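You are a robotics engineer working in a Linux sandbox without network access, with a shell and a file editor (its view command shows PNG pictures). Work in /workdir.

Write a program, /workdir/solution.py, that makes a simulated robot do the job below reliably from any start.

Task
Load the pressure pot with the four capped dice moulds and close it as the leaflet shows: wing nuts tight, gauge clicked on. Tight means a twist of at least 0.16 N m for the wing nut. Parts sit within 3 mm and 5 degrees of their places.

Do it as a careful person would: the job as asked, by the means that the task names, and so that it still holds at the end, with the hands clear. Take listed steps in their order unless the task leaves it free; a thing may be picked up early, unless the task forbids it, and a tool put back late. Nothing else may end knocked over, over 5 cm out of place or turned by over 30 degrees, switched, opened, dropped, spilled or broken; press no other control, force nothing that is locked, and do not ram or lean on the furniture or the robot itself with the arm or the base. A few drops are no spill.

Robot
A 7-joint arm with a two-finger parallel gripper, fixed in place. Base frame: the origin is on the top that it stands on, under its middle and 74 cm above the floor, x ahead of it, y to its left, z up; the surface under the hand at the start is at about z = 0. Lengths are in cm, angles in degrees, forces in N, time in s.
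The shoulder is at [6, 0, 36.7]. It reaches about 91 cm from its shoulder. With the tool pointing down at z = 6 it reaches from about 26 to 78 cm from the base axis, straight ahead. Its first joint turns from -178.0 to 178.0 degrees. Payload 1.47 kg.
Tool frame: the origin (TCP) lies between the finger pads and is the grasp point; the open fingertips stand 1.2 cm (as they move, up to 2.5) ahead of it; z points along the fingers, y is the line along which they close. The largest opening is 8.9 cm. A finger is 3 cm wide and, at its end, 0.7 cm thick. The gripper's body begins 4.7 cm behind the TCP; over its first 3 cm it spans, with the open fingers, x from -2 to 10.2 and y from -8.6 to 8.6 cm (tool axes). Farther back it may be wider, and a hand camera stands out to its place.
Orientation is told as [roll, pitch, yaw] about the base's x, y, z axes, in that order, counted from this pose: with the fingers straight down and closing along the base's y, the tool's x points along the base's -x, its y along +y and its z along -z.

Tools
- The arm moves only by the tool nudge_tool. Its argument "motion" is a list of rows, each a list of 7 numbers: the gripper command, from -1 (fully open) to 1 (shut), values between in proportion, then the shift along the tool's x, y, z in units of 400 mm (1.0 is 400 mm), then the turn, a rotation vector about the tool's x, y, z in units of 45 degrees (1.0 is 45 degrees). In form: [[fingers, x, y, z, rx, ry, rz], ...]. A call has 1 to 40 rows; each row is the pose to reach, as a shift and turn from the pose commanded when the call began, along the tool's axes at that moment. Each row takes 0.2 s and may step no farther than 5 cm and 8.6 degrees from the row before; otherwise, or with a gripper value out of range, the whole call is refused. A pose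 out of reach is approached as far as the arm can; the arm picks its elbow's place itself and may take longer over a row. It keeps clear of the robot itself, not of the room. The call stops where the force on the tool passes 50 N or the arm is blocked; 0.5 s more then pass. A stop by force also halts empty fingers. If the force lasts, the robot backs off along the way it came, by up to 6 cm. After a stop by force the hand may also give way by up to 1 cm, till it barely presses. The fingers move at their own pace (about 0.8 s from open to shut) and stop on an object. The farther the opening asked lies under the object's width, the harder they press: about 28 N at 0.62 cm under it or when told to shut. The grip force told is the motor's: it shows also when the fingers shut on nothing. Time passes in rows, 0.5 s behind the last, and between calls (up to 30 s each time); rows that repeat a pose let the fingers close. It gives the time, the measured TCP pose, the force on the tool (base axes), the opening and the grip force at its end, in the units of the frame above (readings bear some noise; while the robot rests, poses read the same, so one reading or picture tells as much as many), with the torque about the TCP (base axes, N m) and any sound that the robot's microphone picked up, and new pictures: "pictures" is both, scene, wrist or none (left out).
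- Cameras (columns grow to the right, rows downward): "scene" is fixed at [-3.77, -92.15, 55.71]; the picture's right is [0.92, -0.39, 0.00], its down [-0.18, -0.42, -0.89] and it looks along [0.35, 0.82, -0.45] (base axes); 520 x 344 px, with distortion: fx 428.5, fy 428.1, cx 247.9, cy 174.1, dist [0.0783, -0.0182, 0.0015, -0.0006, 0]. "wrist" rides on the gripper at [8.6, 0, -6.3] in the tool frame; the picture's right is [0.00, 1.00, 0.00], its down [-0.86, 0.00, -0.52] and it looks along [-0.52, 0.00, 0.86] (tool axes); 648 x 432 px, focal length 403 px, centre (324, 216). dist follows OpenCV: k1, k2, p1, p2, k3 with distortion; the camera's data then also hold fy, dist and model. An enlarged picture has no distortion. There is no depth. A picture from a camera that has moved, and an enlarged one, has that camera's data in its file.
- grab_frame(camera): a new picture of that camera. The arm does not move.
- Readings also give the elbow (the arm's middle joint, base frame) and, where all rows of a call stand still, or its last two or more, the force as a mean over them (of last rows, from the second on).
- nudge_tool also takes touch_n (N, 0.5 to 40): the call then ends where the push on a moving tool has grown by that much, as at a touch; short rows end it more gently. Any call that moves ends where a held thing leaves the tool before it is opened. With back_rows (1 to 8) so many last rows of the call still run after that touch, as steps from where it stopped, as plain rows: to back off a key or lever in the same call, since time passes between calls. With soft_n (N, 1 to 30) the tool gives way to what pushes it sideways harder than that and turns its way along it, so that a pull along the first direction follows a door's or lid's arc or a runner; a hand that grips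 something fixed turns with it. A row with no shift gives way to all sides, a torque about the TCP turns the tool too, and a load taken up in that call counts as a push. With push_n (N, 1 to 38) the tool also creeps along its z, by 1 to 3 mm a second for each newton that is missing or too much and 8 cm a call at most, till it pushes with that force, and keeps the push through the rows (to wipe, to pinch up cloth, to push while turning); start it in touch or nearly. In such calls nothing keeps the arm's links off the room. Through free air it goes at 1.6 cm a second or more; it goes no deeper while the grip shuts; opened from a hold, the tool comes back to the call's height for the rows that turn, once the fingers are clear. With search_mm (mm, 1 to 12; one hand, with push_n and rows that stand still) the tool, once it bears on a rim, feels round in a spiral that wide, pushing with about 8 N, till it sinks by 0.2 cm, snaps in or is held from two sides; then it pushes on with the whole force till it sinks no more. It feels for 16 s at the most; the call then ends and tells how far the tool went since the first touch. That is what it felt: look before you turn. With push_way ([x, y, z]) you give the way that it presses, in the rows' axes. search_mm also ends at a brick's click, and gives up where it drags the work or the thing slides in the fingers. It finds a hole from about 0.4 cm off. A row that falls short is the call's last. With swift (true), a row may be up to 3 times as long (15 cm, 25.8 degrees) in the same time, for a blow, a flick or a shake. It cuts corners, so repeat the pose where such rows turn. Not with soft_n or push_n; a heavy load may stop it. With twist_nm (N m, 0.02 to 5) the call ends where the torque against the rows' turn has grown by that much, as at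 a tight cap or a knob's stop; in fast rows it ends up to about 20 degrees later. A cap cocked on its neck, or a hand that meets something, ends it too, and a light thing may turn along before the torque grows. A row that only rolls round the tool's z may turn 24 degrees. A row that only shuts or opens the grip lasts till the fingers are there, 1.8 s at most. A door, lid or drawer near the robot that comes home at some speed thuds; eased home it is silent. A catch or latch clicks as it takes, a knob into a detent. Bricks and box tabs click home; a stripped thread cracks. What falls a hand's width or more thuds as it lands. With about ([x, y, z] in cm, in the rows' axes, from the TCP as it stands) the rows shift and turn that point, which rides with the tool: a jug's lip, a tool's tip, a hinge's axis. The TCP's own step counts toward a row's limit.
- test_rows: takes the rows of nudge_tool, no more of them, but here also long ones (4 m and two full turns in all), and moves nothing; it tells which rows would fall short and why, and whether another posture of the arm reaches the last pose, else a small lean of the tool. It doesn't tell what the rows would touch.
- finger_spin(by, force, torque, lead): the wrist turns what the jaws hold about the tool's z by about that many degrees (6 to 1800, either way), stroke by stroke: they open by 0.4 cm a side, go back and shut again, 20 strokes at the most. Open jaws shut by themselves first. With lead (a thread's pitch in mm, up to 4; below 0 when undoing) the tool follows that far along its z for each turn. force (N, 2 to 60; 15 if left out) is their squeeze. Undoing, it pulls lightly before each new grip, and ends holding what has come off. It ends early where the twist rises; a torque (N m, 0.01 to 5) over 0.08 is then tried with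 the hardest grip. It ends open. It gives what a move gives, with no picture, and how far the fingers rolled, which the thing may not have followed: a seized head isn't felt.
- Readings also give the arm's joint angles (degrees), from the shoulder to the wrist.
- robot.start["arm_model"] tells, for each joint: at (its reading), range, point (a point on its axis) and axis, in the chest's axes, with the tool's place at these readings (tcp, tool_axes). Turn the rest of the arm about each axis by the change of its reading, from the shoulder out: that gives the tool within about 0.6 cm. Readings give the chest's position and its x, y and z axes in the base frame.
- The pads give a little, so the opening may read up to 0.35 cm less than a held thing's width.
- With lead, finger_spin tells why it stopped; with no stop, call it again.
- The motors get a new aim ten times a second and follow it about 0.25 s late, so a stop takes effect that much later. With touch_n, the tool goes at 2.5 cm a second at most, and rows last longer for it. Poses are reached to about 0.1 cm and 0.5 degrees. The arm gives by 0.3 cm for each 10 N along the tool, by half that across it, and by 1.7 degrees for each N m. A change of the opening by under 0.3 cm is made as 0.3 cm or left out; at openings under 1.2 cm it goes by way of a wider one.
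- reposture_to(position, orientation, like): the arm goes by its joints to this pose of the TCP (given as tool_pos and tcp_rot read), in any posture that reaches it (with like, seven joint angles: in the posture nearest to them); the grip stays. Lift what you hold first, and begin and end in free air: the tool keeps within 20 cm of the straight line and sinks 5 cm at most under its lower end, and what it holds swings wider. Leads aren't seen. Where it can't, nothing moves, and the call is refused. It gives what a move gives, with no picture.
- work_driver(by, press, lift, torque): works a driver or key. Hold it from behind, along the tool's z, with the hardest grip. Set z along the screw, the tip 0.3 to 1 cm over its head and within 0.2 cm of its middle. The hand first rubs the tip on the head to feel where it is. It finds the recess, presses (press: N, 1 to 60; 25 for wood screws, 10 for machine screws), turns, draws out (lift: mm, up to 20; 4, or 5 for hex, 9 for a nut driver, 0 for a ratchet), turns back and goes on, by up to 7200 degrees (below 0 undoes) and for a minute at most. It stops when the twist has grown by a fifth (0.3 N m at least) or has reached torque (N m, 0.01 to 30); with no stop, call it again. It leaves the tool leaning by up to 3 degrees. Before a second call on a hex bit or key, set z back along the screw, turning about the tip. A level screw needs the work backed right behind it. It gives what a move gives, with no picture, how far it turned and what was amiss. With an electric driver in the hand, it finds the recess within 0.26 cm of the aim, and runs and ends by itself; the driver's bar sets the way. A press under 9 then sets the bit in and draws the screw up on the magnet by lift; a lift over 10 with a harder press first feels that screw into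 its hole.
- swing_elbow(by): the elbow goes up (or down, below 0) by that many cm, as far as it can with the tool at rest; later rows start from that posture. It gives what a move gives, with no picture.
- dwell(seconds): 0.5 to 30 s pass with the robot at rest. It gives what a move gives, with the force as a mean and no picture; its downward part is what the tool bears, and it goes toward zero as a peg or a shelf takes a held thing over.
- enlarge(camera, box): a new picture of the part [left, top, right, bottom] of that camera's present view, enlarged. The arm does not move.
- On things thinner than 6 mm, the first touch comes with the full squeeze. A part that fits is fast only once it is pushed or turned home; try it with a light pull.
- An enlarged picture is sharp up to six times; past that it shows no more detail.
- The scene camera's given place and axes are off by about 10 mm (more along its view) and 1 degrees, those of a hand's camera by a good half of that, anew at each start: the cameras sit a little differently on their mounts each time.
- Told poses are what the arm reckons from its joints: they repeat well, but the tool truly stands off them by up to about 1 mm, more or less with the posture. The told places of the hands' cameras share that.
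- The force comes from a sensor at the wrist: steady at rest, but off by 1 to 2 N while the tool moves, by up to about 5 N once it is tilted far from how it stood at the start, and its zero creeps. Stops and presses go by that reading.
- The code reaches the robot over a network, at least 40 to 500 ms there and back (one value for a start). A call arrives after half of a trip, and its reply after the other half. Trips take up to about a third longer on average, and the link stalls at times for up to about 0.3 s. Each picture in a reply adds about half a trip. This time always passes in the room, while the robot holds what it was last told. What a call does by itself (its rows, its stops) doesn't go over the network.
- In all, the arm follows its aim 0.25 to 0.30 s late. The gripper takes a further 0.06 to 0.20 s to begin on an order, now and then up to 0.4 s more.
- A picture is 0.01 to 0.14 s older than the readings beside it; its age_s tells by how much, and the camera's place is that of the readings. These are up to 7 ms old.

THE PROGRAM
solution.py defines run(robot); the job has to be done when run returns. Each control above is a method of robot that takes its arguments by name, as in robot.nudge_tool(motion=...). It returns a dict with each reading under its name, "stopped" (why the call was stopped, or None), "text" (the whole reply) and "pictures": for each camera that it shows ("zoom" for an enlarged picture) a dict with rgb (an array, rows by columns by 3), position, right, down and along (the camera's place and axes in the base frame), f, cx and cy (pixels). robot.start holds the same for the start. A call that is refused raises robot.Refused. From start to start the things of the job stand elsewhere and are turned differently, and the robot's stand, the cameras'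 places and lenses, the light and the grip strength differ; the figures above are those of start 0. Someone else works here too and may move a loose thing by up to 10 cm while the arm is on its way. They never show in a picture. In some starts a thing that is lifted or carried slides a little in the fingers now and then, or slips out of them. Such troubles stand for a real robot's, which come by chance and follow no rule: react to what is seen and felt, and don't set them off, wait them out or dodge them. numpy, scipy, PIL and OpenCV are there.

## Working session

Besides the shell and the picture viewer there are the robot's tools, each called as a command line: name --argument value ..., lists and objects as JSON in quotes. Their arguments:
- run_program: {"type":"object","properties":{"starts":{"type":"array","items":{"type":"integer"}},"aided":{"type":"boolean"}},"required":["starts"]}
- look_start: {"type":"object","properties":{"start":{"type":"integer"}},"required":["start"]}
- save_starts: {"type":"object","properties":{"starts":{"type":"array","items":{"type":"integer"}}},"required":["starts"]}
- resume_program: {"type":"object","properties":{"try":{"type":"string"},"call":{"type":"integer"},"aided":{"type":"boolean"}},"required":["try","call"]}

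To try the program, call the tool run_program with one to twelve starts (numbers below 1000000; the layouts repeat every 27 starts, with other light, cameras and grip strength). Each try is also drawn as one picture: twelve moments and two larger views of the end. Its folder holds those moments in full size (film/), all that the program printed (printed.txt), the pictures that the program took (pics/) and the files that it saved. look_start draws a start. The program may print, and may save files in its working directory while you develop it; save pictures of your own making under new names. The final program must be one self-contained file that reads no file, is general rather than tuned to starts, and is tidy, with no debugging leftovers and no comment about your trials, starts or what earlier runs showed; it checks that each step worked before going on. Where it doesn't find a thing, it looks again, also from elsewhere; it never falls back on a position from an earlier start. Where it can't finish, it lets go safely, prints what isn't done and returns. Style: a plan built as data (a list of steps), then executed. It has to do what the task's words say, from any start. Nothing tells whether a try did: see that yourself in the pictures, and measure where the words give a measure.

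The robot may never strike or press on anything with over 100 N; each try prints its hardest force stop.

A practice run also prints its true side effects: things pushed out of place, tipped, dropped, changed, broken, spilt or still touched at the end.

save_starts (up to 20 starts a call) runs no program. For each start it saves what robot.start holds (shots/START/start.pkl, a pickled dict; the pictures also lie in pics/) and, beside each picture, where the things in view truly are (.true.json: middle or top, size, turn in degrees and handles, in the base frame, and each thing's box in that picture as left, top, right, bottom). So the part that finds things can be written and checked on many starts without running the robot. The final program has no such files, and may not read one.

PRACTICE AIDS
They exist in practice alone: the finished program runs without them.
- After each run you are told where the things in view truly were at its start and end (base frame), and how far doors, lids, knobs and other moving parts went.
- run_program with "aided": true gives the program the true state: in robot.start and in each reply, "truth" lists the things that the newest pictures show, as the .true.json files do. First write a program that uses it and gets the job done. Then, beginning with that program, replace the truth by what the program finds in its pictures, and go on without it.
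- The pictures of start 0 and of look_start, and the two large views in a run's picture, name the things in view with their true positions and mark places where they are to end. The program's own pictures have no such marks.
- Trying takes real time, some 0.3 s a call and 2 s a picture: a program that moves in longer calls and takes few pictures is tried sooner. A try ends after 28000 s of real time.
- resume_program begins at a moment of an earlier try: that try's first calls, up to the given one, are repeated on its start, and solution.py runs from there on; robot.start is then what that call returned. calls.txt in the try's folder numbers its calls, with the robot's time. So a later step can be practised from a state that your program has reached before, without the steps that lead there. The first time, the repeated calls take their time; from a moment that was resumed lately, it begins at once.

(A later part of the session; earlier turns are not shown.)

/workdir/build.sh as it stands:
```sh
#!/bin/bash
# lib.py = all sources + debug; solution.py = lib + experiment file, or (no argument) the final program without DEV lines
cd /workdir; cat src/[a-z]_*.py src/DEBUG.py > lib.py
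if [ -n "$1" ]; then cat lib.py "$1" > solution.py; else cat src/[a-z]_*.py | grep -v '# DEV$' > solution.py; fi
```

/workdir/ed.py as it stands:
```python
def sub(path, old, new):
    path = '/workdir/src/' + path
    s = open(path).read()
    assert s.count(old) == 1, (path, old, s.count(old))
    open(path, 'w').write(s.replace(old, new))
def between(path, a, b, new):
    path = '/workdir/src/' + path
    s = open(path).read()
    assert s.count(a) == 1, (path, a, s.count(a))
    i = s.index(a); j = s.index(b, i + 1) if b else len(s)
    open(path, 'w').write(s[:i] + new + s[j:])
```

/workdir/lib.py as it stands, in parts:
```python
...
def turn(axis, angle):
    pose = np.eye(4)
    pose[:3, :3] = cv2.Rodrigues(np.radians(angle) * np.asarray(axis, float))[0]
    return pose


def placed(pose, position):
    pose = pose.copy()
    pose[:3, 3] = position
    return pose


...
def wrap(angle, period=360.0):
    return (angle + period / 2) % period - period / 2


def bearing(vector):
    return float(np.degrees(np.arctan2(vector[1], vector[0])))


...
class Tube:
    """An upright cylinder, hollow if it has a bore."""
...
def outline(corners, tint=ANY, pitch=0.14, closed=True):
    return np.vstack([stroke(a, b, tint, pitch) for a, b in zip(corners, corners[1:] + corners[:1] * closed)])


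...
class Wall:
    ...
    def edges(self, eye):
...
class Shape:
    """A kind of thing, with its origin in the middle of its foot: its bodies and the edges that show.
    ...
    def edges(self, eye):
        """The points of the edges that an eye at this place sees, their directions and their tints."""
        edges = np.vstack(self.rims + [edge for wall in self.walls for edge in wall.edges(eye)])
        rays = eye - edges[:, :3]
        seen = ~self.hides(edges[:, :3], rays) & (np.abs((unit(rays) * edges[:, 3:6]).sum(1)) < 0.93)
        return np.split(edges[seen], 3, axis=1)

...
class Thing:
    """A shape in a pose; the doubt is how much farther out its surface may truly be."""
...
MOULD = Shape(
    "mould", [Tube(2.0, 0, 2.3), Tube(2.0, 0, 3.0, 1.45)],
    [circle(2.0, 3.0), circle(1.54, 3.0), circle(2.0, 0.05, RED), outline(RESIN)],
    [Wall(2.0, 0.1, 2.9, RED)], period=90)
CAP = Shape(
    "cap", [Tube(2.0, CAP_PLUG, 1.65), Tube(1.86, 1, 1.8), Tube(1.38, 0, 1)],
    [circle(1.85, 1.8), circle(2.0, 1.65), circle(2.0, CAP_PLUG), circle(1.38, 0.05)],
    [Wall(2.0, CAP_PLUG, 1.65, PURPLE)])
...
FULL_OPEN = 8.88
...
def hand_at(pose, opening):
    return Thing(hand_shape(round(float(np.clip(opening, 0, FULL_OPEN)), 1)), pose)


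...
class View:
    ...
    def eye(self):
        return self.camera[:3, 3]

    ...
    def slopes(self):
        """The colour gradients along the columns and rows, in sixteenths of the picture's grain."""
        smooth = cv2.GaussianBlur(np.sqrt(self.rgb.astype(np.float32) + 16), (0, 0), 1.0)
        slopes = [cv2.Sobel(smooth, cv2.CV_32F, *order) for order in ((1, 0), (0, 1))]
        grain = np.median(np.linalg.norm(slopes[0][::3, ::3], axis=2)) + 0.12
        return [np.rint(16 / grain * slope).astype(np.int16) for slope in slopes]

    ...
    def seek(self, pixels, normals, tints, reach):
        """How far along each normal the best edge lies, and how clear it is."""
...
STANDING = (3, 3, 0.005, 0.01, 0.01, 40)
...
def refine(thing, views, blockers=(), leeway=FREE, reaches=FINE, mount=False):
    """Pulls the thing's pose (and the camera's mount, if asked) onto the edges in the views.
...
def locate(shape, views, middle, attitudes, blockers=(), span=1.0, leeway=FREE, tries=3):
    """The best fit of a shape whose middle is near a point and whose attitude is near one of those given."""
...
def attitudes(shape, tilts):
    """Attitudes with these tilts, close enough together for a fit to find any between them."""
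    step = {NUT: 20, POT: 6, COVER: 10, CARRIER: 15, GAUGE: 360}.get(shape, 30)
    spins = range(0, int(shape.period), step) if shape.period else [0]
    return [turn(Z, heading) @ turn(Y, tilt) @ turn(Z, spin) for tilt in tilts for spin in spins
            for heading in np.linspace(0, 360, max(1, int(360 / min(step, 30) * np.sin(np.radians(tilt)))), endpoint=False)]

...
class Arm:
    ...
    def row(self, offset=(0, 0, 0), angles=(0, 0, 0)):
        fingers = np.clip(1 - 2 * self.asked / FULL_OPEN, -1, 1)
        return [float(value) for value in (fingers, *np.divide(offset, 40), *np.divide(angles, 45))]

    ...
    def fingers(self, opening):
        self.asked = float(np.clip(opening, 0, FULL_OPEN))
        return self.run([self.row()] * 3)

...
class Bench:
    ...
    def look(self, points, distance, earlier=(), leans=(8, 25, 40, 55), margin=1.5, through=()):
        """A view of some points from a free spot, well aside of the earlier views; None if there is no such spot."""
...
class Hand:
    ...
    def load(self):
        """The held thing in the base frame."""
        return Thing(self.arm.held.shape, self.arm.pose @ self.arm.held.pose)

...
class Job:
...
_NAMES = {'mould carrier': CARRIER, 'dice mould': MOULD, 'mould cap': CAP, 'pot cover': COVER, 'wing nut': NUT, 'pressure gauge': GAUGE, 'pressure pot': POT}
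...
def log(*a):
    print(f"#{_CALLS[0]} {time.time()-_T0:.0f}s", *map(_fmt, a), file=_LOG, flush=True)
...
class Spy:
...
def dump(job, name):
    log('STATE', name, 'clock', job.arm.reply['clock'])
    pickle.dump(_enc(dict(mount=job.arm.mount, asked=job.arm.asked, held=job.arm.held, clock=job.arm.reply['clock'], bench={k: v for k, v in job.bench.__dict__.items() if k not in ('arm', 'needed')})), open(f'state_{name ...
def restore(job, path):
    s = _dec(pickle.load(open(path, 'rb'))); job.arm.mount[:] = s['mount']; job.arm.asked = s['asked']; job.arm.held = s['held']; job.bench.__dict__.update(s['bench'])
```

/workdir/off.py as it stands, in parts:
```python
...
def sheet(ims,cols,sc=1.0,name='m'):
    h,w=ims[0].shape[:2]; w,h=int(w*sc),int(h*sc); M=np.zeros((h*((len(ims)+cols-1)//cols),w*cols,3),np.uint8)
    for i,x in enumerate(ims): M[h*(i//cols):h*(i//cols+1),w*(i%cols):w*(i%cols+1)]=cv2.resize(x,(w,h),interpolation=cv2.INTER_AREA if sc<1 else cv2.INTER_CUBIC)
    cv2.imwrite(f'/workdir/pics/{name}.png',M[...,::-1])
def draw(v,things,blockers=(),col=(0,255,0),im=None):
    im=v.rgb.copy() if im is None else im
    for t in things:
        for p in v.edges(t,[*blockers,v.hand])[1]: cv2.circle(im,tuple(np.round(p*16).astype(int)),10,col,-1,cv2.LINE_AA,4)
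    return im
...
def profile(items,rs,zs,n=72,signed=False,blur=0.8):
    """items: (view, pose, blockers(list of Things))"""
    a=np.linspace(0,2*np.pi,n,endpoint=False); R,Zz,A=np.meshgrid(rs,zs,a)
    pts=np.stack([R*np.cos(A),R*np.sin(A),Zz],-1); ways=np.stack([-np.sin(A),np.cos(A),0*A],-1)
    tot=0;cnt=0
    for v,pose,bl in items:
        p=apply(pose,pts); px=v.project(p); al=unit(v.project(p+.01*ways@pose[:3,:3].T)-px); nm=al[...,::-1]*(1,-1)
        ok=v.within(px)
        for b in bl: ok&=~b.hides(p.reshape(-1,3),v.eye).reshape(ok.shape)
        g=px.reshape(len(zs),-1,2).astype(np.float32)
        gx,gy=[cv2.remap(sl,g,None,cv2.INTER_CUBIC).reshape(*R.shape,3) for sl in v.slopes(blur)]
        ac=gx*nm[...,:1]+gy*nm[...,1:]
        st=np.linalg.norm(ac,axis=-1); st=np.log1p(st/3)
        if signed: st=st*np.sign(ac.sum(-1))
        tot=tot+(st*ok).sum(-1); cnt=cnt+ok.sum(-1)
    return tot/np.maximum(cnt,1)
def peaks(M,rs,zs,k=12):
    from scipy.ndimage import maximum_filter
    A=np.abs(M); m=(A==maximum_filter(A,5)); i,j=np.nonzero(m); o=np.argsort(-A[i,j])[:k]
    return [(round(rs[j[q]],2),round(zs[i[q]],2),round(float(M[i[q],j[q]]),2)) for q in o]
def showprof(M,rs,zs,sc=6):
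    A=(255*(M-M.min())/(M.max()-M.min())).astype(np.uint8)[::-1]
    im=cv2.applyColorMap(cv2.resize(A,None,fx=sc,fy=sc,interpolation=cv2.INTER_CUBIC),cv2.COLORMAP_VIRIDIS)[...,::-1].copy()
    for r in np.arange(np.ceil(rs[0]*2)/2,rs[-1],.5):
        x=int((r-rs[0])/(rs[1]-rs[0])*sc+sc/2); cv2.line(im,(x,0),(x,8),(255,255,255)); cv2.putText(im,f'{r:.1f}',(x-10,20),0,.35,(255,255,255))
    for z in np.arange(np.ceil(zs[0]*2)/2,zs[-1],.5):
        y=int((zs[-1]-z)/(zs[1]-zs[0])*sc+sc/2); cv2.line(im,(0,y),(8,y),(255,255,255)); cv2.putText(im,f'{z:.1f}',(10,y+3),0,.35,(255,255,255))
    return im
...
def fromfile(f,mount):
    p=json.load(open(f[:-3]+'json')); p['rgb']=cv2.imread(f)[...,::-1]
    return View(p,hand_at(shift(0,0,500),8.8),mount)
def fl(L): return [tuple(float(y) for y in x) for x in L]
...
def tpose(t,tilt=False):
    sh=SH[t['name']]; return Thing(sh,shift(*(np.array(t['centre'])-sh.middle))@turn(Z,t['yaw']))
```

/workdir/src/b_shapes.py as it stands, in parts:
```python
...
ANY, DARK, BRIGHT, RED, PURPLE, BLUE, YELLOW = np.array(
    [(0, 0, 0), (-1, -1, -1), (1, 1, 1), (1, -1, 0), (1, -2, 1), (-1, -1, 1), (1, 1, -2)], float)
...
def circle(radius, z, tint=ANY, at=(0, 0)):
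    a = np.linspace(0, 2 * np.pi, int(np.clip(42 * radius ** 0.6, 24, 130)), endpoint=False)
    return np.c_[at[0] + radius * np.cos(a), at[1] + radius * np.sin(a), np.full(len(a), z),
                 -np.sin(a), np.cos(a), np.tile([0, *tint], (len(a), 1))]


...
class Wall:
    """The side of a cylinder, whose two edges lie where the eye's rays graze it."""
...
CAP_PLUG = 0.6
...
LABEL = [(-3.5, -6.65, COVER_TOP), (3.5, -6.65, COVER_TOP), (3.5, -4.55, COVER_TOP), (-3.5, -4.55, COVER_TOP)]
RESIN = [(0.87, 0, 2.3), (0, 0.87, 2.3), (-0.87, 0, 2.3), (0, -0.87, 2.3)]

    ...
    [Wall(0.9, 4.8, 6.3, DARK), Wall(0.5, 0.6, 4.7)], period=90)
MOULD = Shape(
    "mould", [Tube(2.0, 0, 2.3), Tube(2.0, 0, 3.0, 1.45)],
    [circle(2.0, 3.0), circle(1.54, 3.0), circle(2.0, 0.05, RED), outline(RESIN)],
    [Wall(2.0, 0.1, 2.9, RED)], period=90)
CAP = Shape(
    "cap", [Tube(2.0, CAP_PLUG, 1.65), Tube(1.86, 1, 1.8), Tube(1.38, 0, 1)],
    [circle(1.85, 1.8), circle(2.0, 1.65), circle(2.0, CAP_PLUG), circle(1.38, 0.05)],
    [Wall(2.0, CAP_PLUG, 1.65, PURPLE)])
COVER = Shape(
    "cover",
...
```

```bash
cd /workdir && cat > at.py <<'EOF'
import sys,pickle,glob
run=glob.glob(f'/workdir/runs/{sys.argv[1]}*')[0]; c=pickle.load(open(f'{run}/state_{sys.argv[2]}.pkl','rb'))['clock']
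L=[l.split() for l in open(run+'/calls.txt') if l.strip()]
print(run.split('/')[-1],c,[' '.join(l) for l in L if abs(float(l[1])-c)<2.5])
EOF
python at.py 024_start12 carrier; python at.py 024_start8 carrier; python at.py 024_start11 carrier; python at.py 024_start2 mould4
cat > x2.py <<'EOF'

def run(robot):
    job = Job(Spy(robot)); arm, bench = job.arm, job.bench
    restore(job, '/workdir/runs/024_start8/state_carrier.pkl')
    arm.fingers(FULL_OPEN)
    r = robot.dwell(seconds=1); log({k: v for k, v in r.items() if k not in ('pictures', 'truth')})
    r = arm.run([arm.row((0.1, 0, 0))] * 4); log({k: v for k, v in r.items() if k not in ('pictures', 'truth')})
    out = []
    for shape in (MOULD, CAP):
        for thing in [t for t in bench.loose if t.shape is shape][:3]:
            views = []
            for leans in ((8,), (30,), (45,), (60,), (70,)):
                v = bench.look(thing.skin, 20, views, leans=leans, through=[thing])
                if v:
                    views.append(v)
            t = min([t for t in _TRUTH if _NAMES.get(t['name']) is shape], key=lambda t: np.linalg.norm(thing.middle - t['centre']))
            out.append((t, [dict(rgb=v.rgb, told=v.told, focal=v.focal, centre=v.centre, size=v.size, hand=v.hand.pose) for v in views]))
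            log(shape.name, len(views), t)
    pickle.dump((arm.mount, out), open('round.pkl', 'wb'))
EOF
./build.sh x2.py
```

```text
024_start12 205.4 ['97 204.0 s reposture_to', '98 205.4 s dwell', '99 206.1 s enlarge']
024_start8 274.0 ['96 272.4 s reposture_to', '97 274.0 s dwell', '98 274.6 s enlarge']
024_start11 275.0 ['98 273.5 s reposture_to', '99 275.0 s dwell', '100 275.6 s enlarge']
024_start2 836.7 ['431 835.3 s reposture_to', '432 836.7 s dwell', '433 837.1 s enlarge']
```

resume_program --try "024_start8" --call 98 --aided true

```text
start 8: the program ran to its end; ended at 491 s after 145 calls; force stops 0; side effects: none; picture: runs/026_start8/film.png
truly, at the start (base frame, cm): mould carrier middle [37.8, 6.0, 4.2], turned -135.0 degrees; mould cap middle [63.8, 14.7, 1.1], turned -77.0 degrees; dice mould middle [42.9, 16.7, 2.5], turned 45.0 degrees; mould cap middle [56.3, 3.2, 1.9], turned 45.0 degrees; dice mould middle [53.4, 16.6, 2.5], turned 45.0 degrees; mould cap middle [64.6, -0.8, 1.9], turned 23.0 degrees; dice mould middle [48.2, 11.4, 2.5], turned 45.0 degrees; mould cap middle [44.1, -6.4, 1.9], turned 170.0 degrees; pot cover middle [11.9, -34.1, 3.5], turned 135.0 degrees; wing nut middle [-6.7, -22.2, 1.1], turned -44.0 degrees; wing nut middle [-13.6, -27.7, 1.1], turned -127.0 degrees; wing nut middle [0.2, -22.1, 2.1], turned 5.0 degrees; wing nut middle [-7.6, -36.2, 2.1], turned -144.0 degrees; pressure gauge middle [37.2, -22.8, 2.9], turned 112.0 degrees; pressure pot middle [25.8, -11.7, 6.0], turned -135.0 degrees; pot leaflet middle [47.5, -36.1, 13.3], turned -134.0 degrees
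truly, at the end (base frame, cm): mould carrier middle [25.9, -11.7, 5.1], turned 44.0 degrees; mould cap middle [63.8, 14.7, 1.1], turned -77.0 degrees; dice mould middle [42.9, 16.7, 2.5], turned 45.0 degrees; mould cap middle [56.3, 3.2, 1.9], turned 45.0 degrees; dice mould middle [53.4, 16.6, 2.5], turned 45.0 degrees; mould cap middle [64.6, -0.8, 1.9], turned 23.0 degrees; dice mould middle [48.2, 11.4, 2.5], turned 45.0 degrees; mould cap middle [44.1, -6.4, 1.9], turned 170.0 degrees; pot cover middle [11.9, -34.1, 3.5], turned 135.0 degrees; wing nut middle [-6.7, -22.2, 1.1], turned -44.0 degrees; wing nut middle [-13.6, -27.7, 1.1], turned -127.0 degrees; wing nut middle [0.2, -22.1, 2.1], turned 5.0 degrees; wing nut middle [-7.6, -36.2, 2.1], turned -144.0 degrees; pressure gauge middle [37.2, -22.8, 2.9], turned 112.0 degrees; teal t-shirt middle [76.0, 32.6, 4.6], its own corners (two of the hem, then the upper outer ends) [[78.3, 34.2, 4.6], [68.7, 38.5, 0.1], [76.7, 35.6, 0.1], [72.8, 19.0, 0.1]], the middle of its top edge [73.2, 31.4, 0.7], 12% lying open; blue carrying board middle [28.3, -14.1, 0.5], turned -135.0 degrees
```

```bash
cd /workdir && cat runs/026_start8/log.txt | cut -c1-900
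python - <<'EOF'
import re
s=open('/workdir/off.py').read()
s=s.replace("for sl in v.slopes(blur)]","for sl in [x.astype(np.float32)/16 for x in v.slopes]]")
s+='''
def rounds(f):
    mount,out=pickle.load(open(f,'rb')); res=[]
    for t,vs in out:
        V=[]
        for d in vs:
            v=object.__new__(View); v.__dict__.update(d); v.hand=hand_at(d['hand'],8.88); v.mount=mount; v._maps={}; V.append(v)
        res.append((t,V))
    return mount,res
'''
open('/workdir/off.py','w').write(s)
EOF
./build.sh x2.py
cat > t20.py <<'EOF'
from off import *
mount,res=rounds('runs/026_start8/round.pkl')
ims=[]
for t,V in res:
    T=tpose(t); S=refine(replace(T),V,leeway=STANDING); F=refine(replace(T),V)
    print(t['name'],len(V),'stand',S.middle-t['centre'],round(S.score,2),'free',F.middle-t['centre'],round(F.score,2))
    if t in (res[0][0],res[3][0]): ims+=[draw(v,[S]) for v in V[1:]]
sheet(ims,4,.75)
EOF
python t20.py
```

```text
#3 137s {'stopped': None, 'text': 'clock: 279.7\ntool_pos: [25.61, -16.04, 23.37]\ntcp_rot: [0.2, 1.0, 90.1]\ncontact_force: [0.0, -0.3, -0.4]\nmean force: [0.14, -0.25, -0.41]\ntorque: [0.05, 0.01, 0.0]\ngripper_width: 8.87\ngrip_force: 0.0\njoint angles: [-9.0, -44.3, -31.7, 165.4, -27.1, 56.9, 72.6]\nelbow: [-11.5, -0.01, 60.81]\nchest position: [0.0, 0.02, 36.7]\nchest axes: [[1.0, 0.0, 0.0], [0.0, 1.0, 0.0], [0.0, 0.0, 1.0]]', 'clock': 279.7, 'tool_pos': [25.61, -16.04, 23.37], 'tcp_rot': [0.2, 1.0, 90.1], 'contact_force': [0.0, -0.3, -0.4], 'mean force': [0.14, -0.25, -0.41], 'torque': [0.05, 0.01, 0.0], 'gripper_width': 8.87, 'grip_force': 0.0, 'joint angles': [-9.0, -44.3, -31.7, 165.4, -27.1, 56.9, 72.6], 'elbow': [-11.5, -0.01, 60.81], 'chest position': [0.0, 0.02, 36.7], 'chest axes': [[1.0, 0.0, 0.0], [0.0, 1.0, 0.0], [0.0, 0.0, 1.0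]]}
#4 137s {'stopped': None, 'text': "clock: 281.4\ntool_pos: [25.62, -16.12, 23.39]\ntcp_rot: [0.2, 1.0, 90.1]\ncontact_force: [0.1, 0.4, -0.5]\nmean force: [0.15, 0.17, -0.5]\ntorque: [-0.05, 0.02, 0.0]\ngripper_width: 8.87\ngrip_force: 0.0\njoint angles: [-8.9, -44.1, -31.8, 165.3, -27.1, 56.8, 72.5]\nelbow: [-11.4, -0.08, 60.9]\njoints allow a turn about the tool's z of: [180.0, -280.0]\nchest position: [0.0, 0.02, 36.7]\nchest axes: [[1.0, 0.0, 0.0], [0.0, 1.0, 0.0], [0.0, 0.0, 1.0]]", 'clock': 281.4, 'tool_pos': [25.62, -16.12, 23.39], 'tcp_rot': [0.2, 1.0, 90.1], 'contact_force': [0.1, 0.4, -0.5], 'mean force': [0.15, 0.17, -0.5], 'torque': [-0.05, 0.02, 0.0], 'gripper_width': 8.87, 'grip_force': 0.0, 'joint angles': [-8.9, -44.1, -31.8, 165.3, -27.1, 56.8, 72.5], 'elbow': [-11.4, -0.08, 60.9], "joints allow a turn about the tool's z of": [180.0, -280.0], 'chest position': [0.0, 0.02
#25 157s mould 5 {'name': 'dice mould', 'centre': [42.9, 16.7, 2.5], 'size': [4.0, 4.0, 3.0], 'yaw': 45.0, 'tilt': 0, 'foot_top_z': [1.0, 4.0]}
#52 183s mould 5 {'name': 'dice mould', 'centre': [53.4, 16.6, 2.5], 'size': [4.0, 4.0, 3.0], 'yaw': 45.0, 'tilt': 0, 'foot_top_z': [1.0, 4.0]}
#74 204s mould 5 {'name': 'dice mould', 'centre': [48.1, 21.9, 2.5], 'size': [4.0, 4.0, 3.0], 'yaw': 45.0, 'tilt': 0, 'foot_top_z': [1.0, 4.0]}
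#102 231s cap 5 {'name': 'mould cap', 'centre': [56.3, 3.2, 1.9], 'size': [4.0, 4.0, 1.8], 'yaw': 45.0, 'tilt': 0, 'foot_top_z': [1.0, 2.8]}
#121 252s cap 5 {'name': 'mould cap', 'centre': [44.1, -6.4, 1.9], 'size': [4.0, 4.0, 1.8], 'yaw': 170.0, 'tilt': 0, 'foot_top_z': [1.0, 2.8]}
#144 276s cap 5 {'name': 'mould cap', 'centre': [64.6, -0.8, 1.9], 'size': [4.0, 4.0, 1.8], 'yaw': 23.0, 'tilt': 0, 'foot_top_z': [1.0, 2.8]}
dice mould 5 stand [-0.04 -0.04  0.01] 0.65 free [-0.05 -0.03  0.07] 0.76
dice mould 5 stand [-0.03 -0.03  0.01] 0.62 free [-0.03 -0.01  0.08] 0.77
dice mould 5 stand [-0.02 -0.01  0.  ] 0.62 free [-0.03  0.    0.09] 0.76
mould cap 5 stand [-0.07  0.06  0.02] 0.62 free [-0.06  0.06  0.07] 0.81
mould cap 5 stand [-0.   -0.01  0.02] 0.64 free [-0.    0.02  0.06] 0.76
mould cap 5 stand [-0.05  0.02  0.02] 0.67 free [-0.06  0.03  0.05] 0.76
```

View /workdir/pics/m.png

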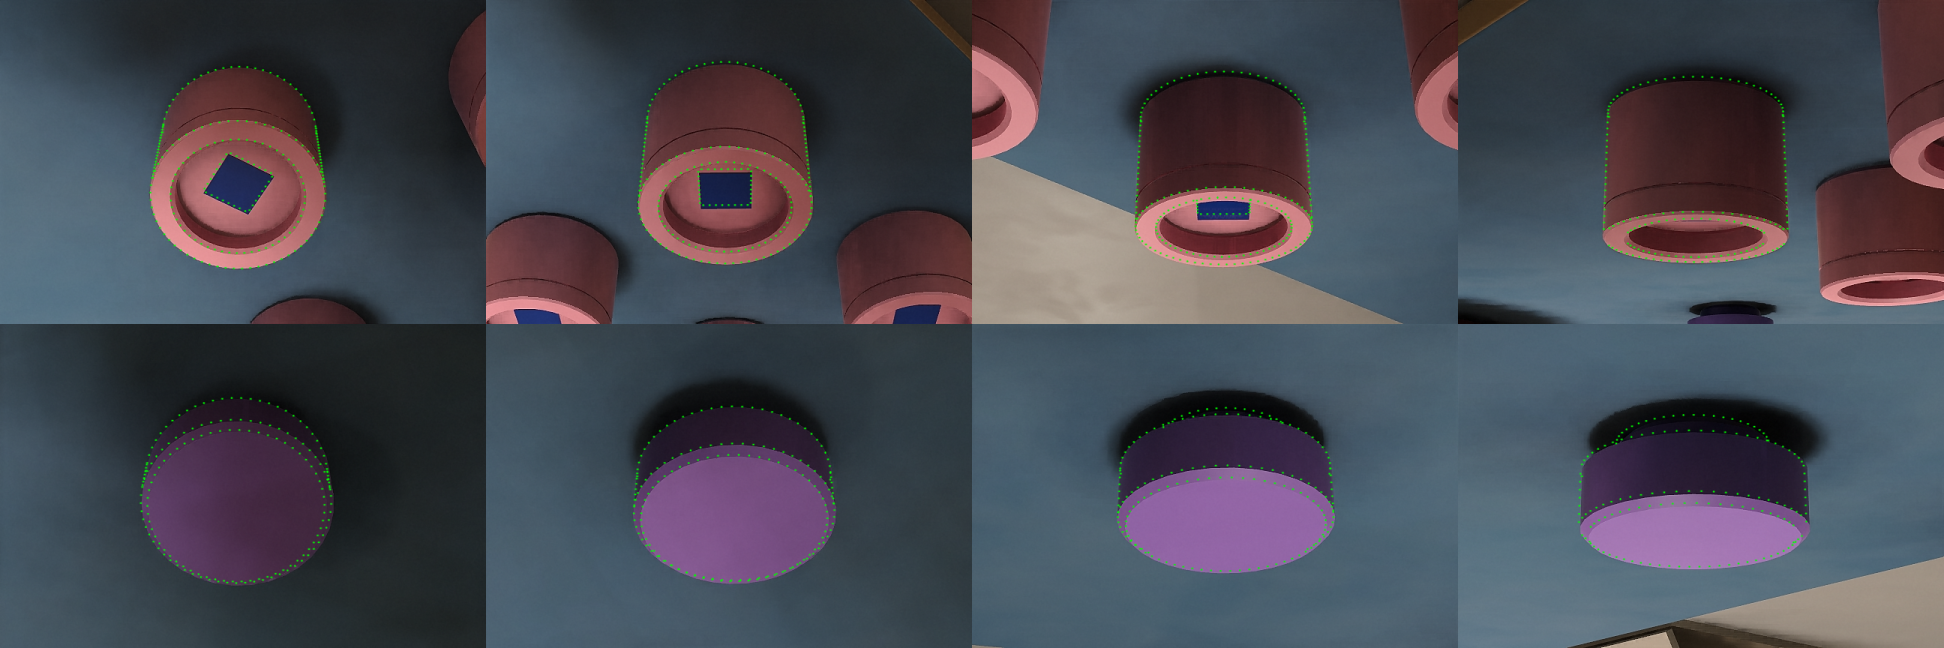

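```bash
cd /workdir && cat > t20.py <<'EOF'
from off import *
mount,res=rounds('runs/026_start8/round.pkl')
ims=[]; A=np.arange
for grp,zs in ((res[:3],A(-.3,3.3,.015)),(res[3:],A(-.8,2.8,.015))):
    items=[]
    for t,V in grp:
        S=refine(tpose(t),V,leeway=STANDING); S.pose=placed(S.pose,(*S.pose[:2,3],1)); 
        items+=[(v,S.pose,[]) for v in V]
    rs=A(1.0,2.3,.015)
    M=profile(items,rs,zs); print(fl(peaks(M,rs,zs,14))); ims.append(showprof(M,rs,zs,4))
cv2.imwrite('pics/m.png',np.hstack([*ims,cv2.resize(res[0][1][3].rgb[:,100:550],(1000,960))])[...,::-1])
# resin
for t,V in res[:3]:
    S=refine(tpose(t),V,leeway=STANDING); best=[]
    for z in A(2.2,2.7,.025):
        for r in A(.8,.95,.01):
            sh=Shape('r',[Tube(2,0,2),Tube(2.0, 0, 3.0, 1.45)],[outline([(r,0,z),(0,r,z),(-r,0,z),(0,-r,z)])]); e=0
            for v in V[:4]:
                p,px,n,ti=v.edges(Thing(sh,placed(S.pose,(*S.pose[:2,3],1))),[])
                if len(p): o,c=v.seek(px,n,ti,8); e+=(c*np.exp(-(o/2)**2)).sum()
            best.append((e,z,r))
    print(np.array(max(best)))
EOF
python t20.py
```

```text
[(2.02, 3.03, 2.13), (1.45, 2.97, 1.74), (1.55, 3.08, 1.55), (2.05, 2.46, 1.19), (2.02, 0.2, 1.16), (1.4, 3.15, 1.1), (1.45, 2.4, 1.07), (1.37, 2.45, 1.05), (2.06, 2.63, 0.97), (1.3, 2.58, 0.96), (1.52, 3.23, 0.94), (1.93, 2.33, 0.93), (2.03, 2.07, 0.88), (1.0, 2.73, 0.88)]
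[(2.02, 1.72, 1.81), (1.85, 1.86, 1.39), (2.02, 0.64, 1.12), (1.99, 1.93, 0.84), (1.93, 0.03, 0.84), (2.2, 0.22, 0.71), (2.26, 0.19, 0.7), (2.09, 0.25, 0.69), (1.94, 0.36, 0.68), (2.0, 1.42, 0.67), (2.02, 1.24, 0.64), (2.12, 0.51, 0.61), (2.2, 0.46, 0.6), (2.18, 0.54, 0.6)]
[81.83  2.42  0.87]
[86.83  2.45  0.86]
[49.22  2.4   0.9 ]
```

View /workdir/pics/m.png

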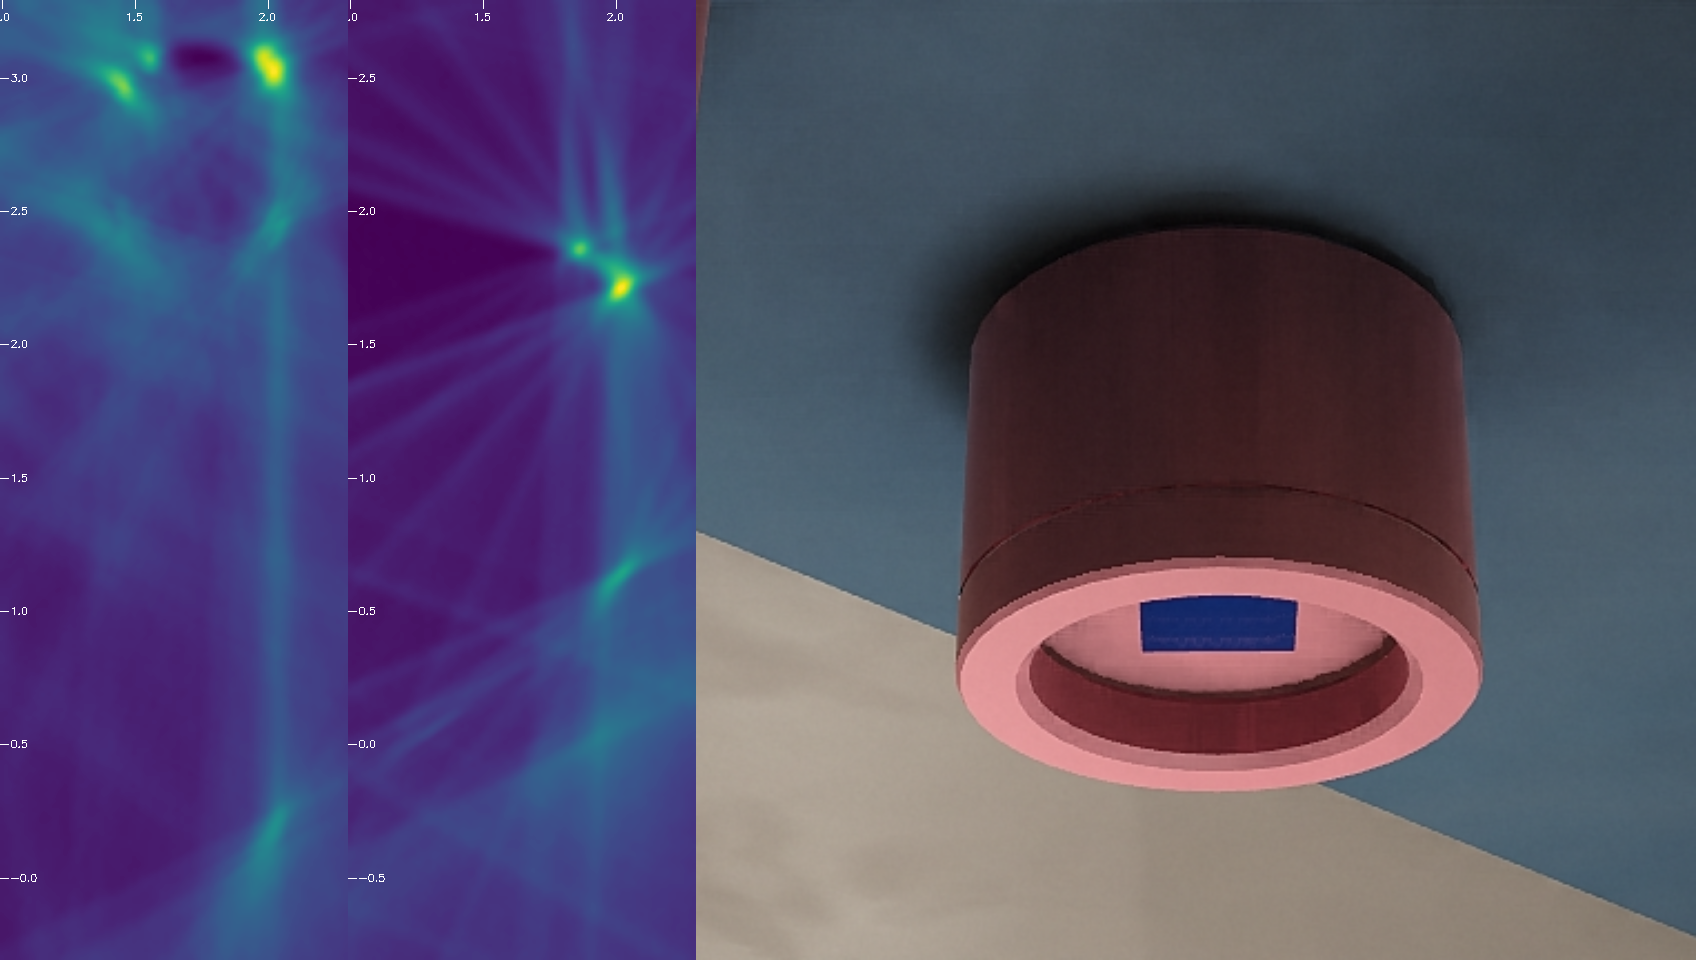

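```bash
cd /workdir && for s in 1 2 7 8 11 12; do echo start $s; grep -hE "inspect|check" runs/024_start$s/log.txt | python3 -c "
import sys,re,collections
d=collections.defaultdict(list)
for l in sys.stdin:
    m=re.search(r'(inspect|check) (\w+).*err \[(\S+) (\S+) (\S+)\]',l)
    if m and abs(float(m[5]))>0.015: d[m[1][0]+m[2]].append(float(m[5]))
print(dict(d))"; grep -h " pot \[" runs/024_start$s/log.txt | head -1; done
```

```text
start 1
{'ccarrier': [0.08], 'imould': [0.12, 0.14, 0.15], 'cmould': [0.29, 0.18, 0.18, 0.23, 0.19], 'icap': [0.17, 0.2, 0.1, 0.12], 'ccap': [0.22, 0.3, 0.13, 0.21], 'icover': [-0.05], 'ccover': [-0.06], 'iwing': [0.14, -0.17, -1.04, 0.13], 'cwing': [0.28, 0.33, 0.26, 0.29], 'igauge': [0.22], 'cgauge': [0.21]}
#52 378s pot [26.53 -19.98 1.00] -89.97 0.73 mount [0.50 -0.05 -0.36] [-0.29 0.12 0.04]
start 2
{'cmould': [0.17, 0.09, 0.13, 0.11, 0.21], 'imould': [0.15, 0.2, 0.15, 0.19, 0.13], 'icap': [0.23, 0.1, 0.26, 0.17, 0.3, 0.23, 0.13], 'ccap': [0.19, 0.14, 0.08]}
#52 369s pot [26.54 -10.01 1.00] -89.54 0.70 mount [1.13 0.32 -0.23] [0.36 0.03 0.16]
start 7
{'icarrier': [3.4], 'ccarrier': [-0.03], 'imould': [0.24]}
#54 192s pot [26.52 0.11 1.00] -89.86 0.69 mount [0.07 0.25 0.29] [-0.22 0.22 -0.17]
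start 8
{'ccarrier': [0.03], 'imould': [0.11]}
#50 377s pot [25.79 -11.66 1.00] -135.21 0.73 mount [-0.16 -0.01 -0.08] [0.19 -0.32 0.32]
start 11
{'cmould': [0.15, 0.05, 0.13, 0.16, 0.07, 0.13], 'imould': [-0.05, 0.08, 0.09, 0.08, 0.13]}
#51 362s pot [26.51 -9.95 1.00] -90.05 0.70 mount [-0.46 0.36 0.40] [-0.11 -0.22 0.33]
start 12
{'imould': [0.13, 0.12, 0.15], 'cmould': [0.13, 0.25, 0.18, 0.15, 0.17], 'icap': [0.14, 0.15, 0.18, 0.12], 'ccap': [0.19, 0.18, 0.15, 0.13], 'icover': [-0.05], 'ccover': [-0.02], 'cwing': [0.23, 0.25, 0.11, 0.15], 'iwing': [0.15, 0.17], 'igauge': [0.14], 'cgauge': [0.16]}
#52 202s pot [26.53 -9.97 1.00] -90.05 0.71 mount [0.34 0.03 0.27] [0.35 -0.28 -0.63]
```

```bash
cd /workdir && cat > t21.py <<'EOF'
from off import *
import os
for run in ('024_start8','024_start1','024_start12'):
  n=0
  for f in sorted(glob.glob(f'runs/{run}/pics/*_zoom.png')):
    k=int(os.path.basename(f).split('_')[0]); g=f'runs/{run}/pics/{k+1:03d}_wrist.png'
    if not os.path.exists(g) or n>3: continue
    n+=1
    z,w=fromfile(f,np.eye(4)),fromfile(g,np.eye(4))
    s=w.focal/z.focal; M=np.float32([[s,0,w.centre[0]-s*z.centre[0]],[0,s,w.centre[1]-s*z.centre[1]]])
    a=cv2.warpAffine(w.rgb,M,tuple(z.size),flags=cv2.INTER_CUBIC|cv2.WARP_INVERSE_MAP)
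    G=lambda x:cv2.GaussianBlur(cv2.cvtColor(np.ascontiguousarray(x),cv2.COLOR_RGB2GRAY).astype(np.float32),(0,0),2)
    c,W=cv2.findTransformECC(G(a),G(z.rgb),np.eye(2,3,dtype=np.float32),cv2.MOTION_AFFINE,(3,100,1e-6))
    print(run,k,round(1/s,2),round(c,3),np.round(W[:,:2].ravel(),4).tolist(),W[:,:2]@[324,216]+W[:,2]-[324,216], (z.told-w.told)[:3,3])
EOF
python t21.py; cat runs/024_start8/pics/159_zoom.json | head -c 900
```

```text
024_start8 159 1.81 0.972 [1.0009000301361084, 0.0010999999940395355, -9.999999747378752e-05, 1.0010000467300415] [-0.04  0.01] [0. 0. 0.]
024_start1 1081 2.05 0.988 [1.0009000301361084, 0.0013000000035390258, 0.003100000089034438, 1.0013999938964844] [-0.17 -0.9 ] [0. 0. 0.]
024_start1 1166 1.76 0.995 [1.0013999938964844, 0.0010000000474974513, 9.999999747378752e-05, 1.0013999938964844] [-0.11 -0.08] [0. 0. 0.]
024_start1 162 1.85 0.978 [1.0020999908447266, 0.00039999998989515007, -0.00039999998989515007, 1.000599980354309] [-0.13  0.04] [0. 0. 0.]
024_start1 211 1.85 0.978 [1.0011999607086182, -0.0013000000035390258, 0.0005000000237487257, 1.0] [0.07 0.12] [0. 0. 0.]
024_start12 161 1.75 0.986 [1.0017999410629272, 0.0006000000284984708, -9.999999747378752e-05, 1.0011999607086182] [-0.18 -0.08] [0. 0. 0.]
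024_start12 212 1.76 0.98 [1.0016000270843506, 0.0008999999845400453, 9.999999747378752e-05, 1.0017000436782837] [-0.08 -0.09] [0. 0. 0.]
024_start12 264 1.75 0.976 [1.0022000074386597, -0.00039999998989515007, -0.0005000000237487257, 1.0017999410629272] [ 0.   -0.11] [0. 0. 0.]
024_start12 326 1.74 0.99 [1.0, 0.0003000000142492354, 0.0003000000142492354, 1.0003000497817993] [ 0.01 -0.12] [0. 0. 0.]
{"position": [26.03, -6.03, 21.44], "right": [0.9999, -0.0111, 0.0005], "down": [-0.0088, -0.7541, 0.6567], "along": [-0.0069, -0.6566, -0.7542], "f": 726.9, "cx": 310.5, "cy": 63.5, "age_s": 0.023}
```

```bash
cd /workdir && python - <<'EOF'
from ed import *
between('b_shapes.py','MOULD = Shape(','COVER = Shape(','''MOULD = Shape(
    "mould", [Tube(2.0, 0, 2.35), Tube(2.0, 0, 3.0, 1.45)],
    [circle(2.02, 2.97), circle(1.55, 3.0), circle(1.45, 2.9), circle(2.02, 0.15, RED), outline(RESIN, BLUE, 0.1)],
    [Wall(2.02, 0.2, 2.9, RED)], period=90)
CAP = Shape(
    "cap", [Tube(2.0, CAP_PLUG, 1.65), Tube(1.86, 1, 1.8), Tube(1.38, 0, 1)],
    [circle(1.86, 1.8), circle(2.02, 1.66), circle(2.02, CAP_PLUG), circle(1.38, 0.05)],
    [Wall(2.02, CAP_PLUG, 1.65, PURPLE)])
''')
sub('b_shapes.py','RESIN = [(0.87, 0, 2.3), (0, 0.87, 2.3), (-0.87, 0, 2.3), (0, -0.87, 2.3)]','RESIN = [(x, y, 2.38) for x, y in ((0.87, 0), (0, 0.87), (-0.87, 0), (0, -0.87))]')
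EOF
cat ed.py; ./build.sh x2.py; sed -n '/^MOULD = /,/^COVER = /p' src/b_shapes.py
cat > t20.py <<'EOF'
from off import *
mount,res=rounds('runs/026_start8/round.pkl')
rng=np.random.default_rng(0)
for t,V in res:
    T=tpose(t)
    for sel in ([0,1],[0,2],[1,2],[0]):
        W=[V[i] for i in sel]; out=[]
        for k in range(4):
            spin=turn(Z,rng.uniform(0,90)); mid=T.middle+rng.normal(0,.4,3)*(1,1,0)
            S=locate(T.shape,W,mid,[spin@a for a in attitudes(T.shape,(0,))],[],1.0,STANDING); F=locate(T.shape,W,mid,[spin@a for a in attitudes(T.shape,(0,))],[],2.0)
            out+=[round(wrap(bearing(x.pose[:3,0])-t['yaw'],90),1) for x in (S,F)]
        print(t['name'],sel,'stand',S.middle-t['centre'],round(S.score,2),'free',F.middle-t['centre'],round(F.score,2),out if T.shape is MOULD else '')
EOF
python t20.py
```

```text
def sub(path, old, new):
    path = '/workdir/src/' + path
    s = open(path).read()
    assert s.count(old) == 1, (path, old, s.count(old))
    open(path, 'w').write(s.replace(old, new))
def between(path, a, b, new):
    path = '/workdir/src/' + path
    s = open(path).read()
    assert s.count(a) == 1, (path, a, s.count(a))
    i = s.index(a); j = s.index(b, i + 1) if b else len(s)
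    open(path, 'w').write(s[:i] + new + s[j:])
MOULD = Shape(
    "mould", [Tube(2.0, 0, 2.35), Tube(2.0, 0, 3.0, 1.45)],
    [circle(2.02, 2.97), circle(1.55, 3.0), circle(1.45, 2.9), circle(2.02, 0.15, RED), outline(RESIN, BLUE, 0.1)],
    [Wall(2.02, 0.2, 2.9, RED)], period=90)
CAP = Shape(
    "cap", [Tube(2.0, CAP_PLUG, 1.65), Tube(1.86, 1, 1.8), Tube(1.38, 0, 1)],
    [circle(1.86, 1.8), circle(2.02, 1.66), circle(2.02, CAP_PLUG), circle(1.38, 0.05)],
    [Wall(2.02, CAP_PLUG, 1.65, PURPLE)])
COVER = Shape(
dice mould [0, 1] stand [-0.02 -0.05 -0.  ] 0.74 free [-0.07 -0.03  0.07] 0.73 [-0.1, 0.1, -0.1, 0.1, -0.1, 0.1, -0.2, 0.1]
dice mould [0, 2] stand [-0.12 -0.04  0.  ] 0.65 free [-0.1  -0.03  0.11] 0.87 [0.0, 0.1, -0.0, 0.1, 0.0, 0.1, 0.1, 0.1]
dice mould [1, 2] stand [-0.02 -0.04  0.  ] 0.86 free [-0.04 -0.02  0.05] 0.94 [-0.1, -0.2, -0.0, -0.1, 0.0, -0.1, -0.0, -0.1]
dice mould [0] stand [-0.12 -0.05  0.  ] 0.91 free [-0.11 -0.05  0.03] 0.91 [-0.1, -0.1, -0.0, -0.0, -0.1, -0.1, -0.1, -0.1]
dice mould [0, 1] stand [-0.07  0.04  0.  ] 0.65 free [-0.03 -0.01  0.12] 0.85 [0.7, 0.3, -0.5, 0.1, 0.1, 0.1, 0.5, 0.3]
dice mould [0, 2] stand [-0.03 -0.03  0.  ] 0.77 free [-0.01 -0.02  0.08] 0.92 [0.4, -0.0, 0.5, -0.0, 0.5, -0.0, 0.5, -0.0]
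dice mould [1, 2] stand [-0.07 -0.05  0.  ] 0.64 free [-0.03 -0.01  0.09] 0.84 [0.0, -0.2, 0.0, -0.2, -0.0, -0.2, 0.0, -0.1]
dice mould [0] stand [-0.01 -0.03  0.  ] 0.87 free [-0.01 -0.02  0.07] 0.88 [-0.1, 0.1, -0.1, 0.1, -0.0, -0.0, -0.1, -0.1]
dice mould [0, 1] stand [0.01 0.02 0.  ] 0.67 free [-0.06  0.01  0.13] 0.75 [-0.1, -0.2, 0.0, -0.3, -0.0, -0.3, 0.0, -0.3]
dice mould [0, 2] stand [-0.03 -0.04  0.  ] 0.75 free [-0.03 -0.02  0.03] 0.76 [-1.0, -1.3, -1.1, -1.0, -1.1, -1.0, -1.1, -1.2]
dice mould [1, 2] stand [-0.    0.01  0.  ] 0.83 free [-0.03  0.02  0.06] 0.92 [0.1, -0.0, 0.1, -0.0, 0.1, -0.0, 0.0, -0.1]
dice mould [0] stand [-0.06 -0.05  0.  ] 0.85 free [-0.06 -0.04  0.05] 0.85 [-0.3, -0.5, -0.3, -0.4, -0.2, -0.4, -0.2, -0.4]
mould cap [0, 1] stand [-0.06  0.07  0.  ] 0.64 free [-0.04  0.06  0.11] 0.83 
mould cap [0, 2] stand [-0.08  0.08  0.  ] 0.77 free [-0.07  0.06  0.08] 0.91 
mould cap [1, 2] stand [-0.07 -0.    0.  ] 0.58 free [-0.04  0.04  0.1 ] 0.89 
mould cap [0] stand [-0.06  0.08  0.  ] 0.93 free [-0.06  0.09  0.01] 0.95 
mould cap [0, 1] stand [-0.06  0.02  0.  ] 0.63 free [-0.04  0.04  0.14] 0.79 
mould cap [0, 2] stand [-0.06  0.01  0.  ] 0.63 free [-0.04  0.02  0.09] 0.78 
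mould cap [1, 2] stand [ 0.02 -0.06  0.  ] 0.62 free [0.01 0.05 0.1 ] 0.83 
mould cap [0] stand [-0.06  0.01  0.  ] 0.96 free [-0.06  0.01  0.03] 0.96 
mould cap [0, 1] stand [-0.11  0.01  0.  ] 0.6 free [-0.1   0.    0.12] 0.78 
mould cap [0, 2] stand [-0.11  0.01  0.  ] 0.56 free [-0.11  0.02  0.09] 0.79 
mould cap [1, 2] stand [-0.04  0.05  0.  ] 0.71 free [-0.07  0.03  0.07] 0.8 
mould cap [0] stand [-0.12  0.    0.  ] 0.85 free [-0.12  0.    0.  ] 0.85 
```

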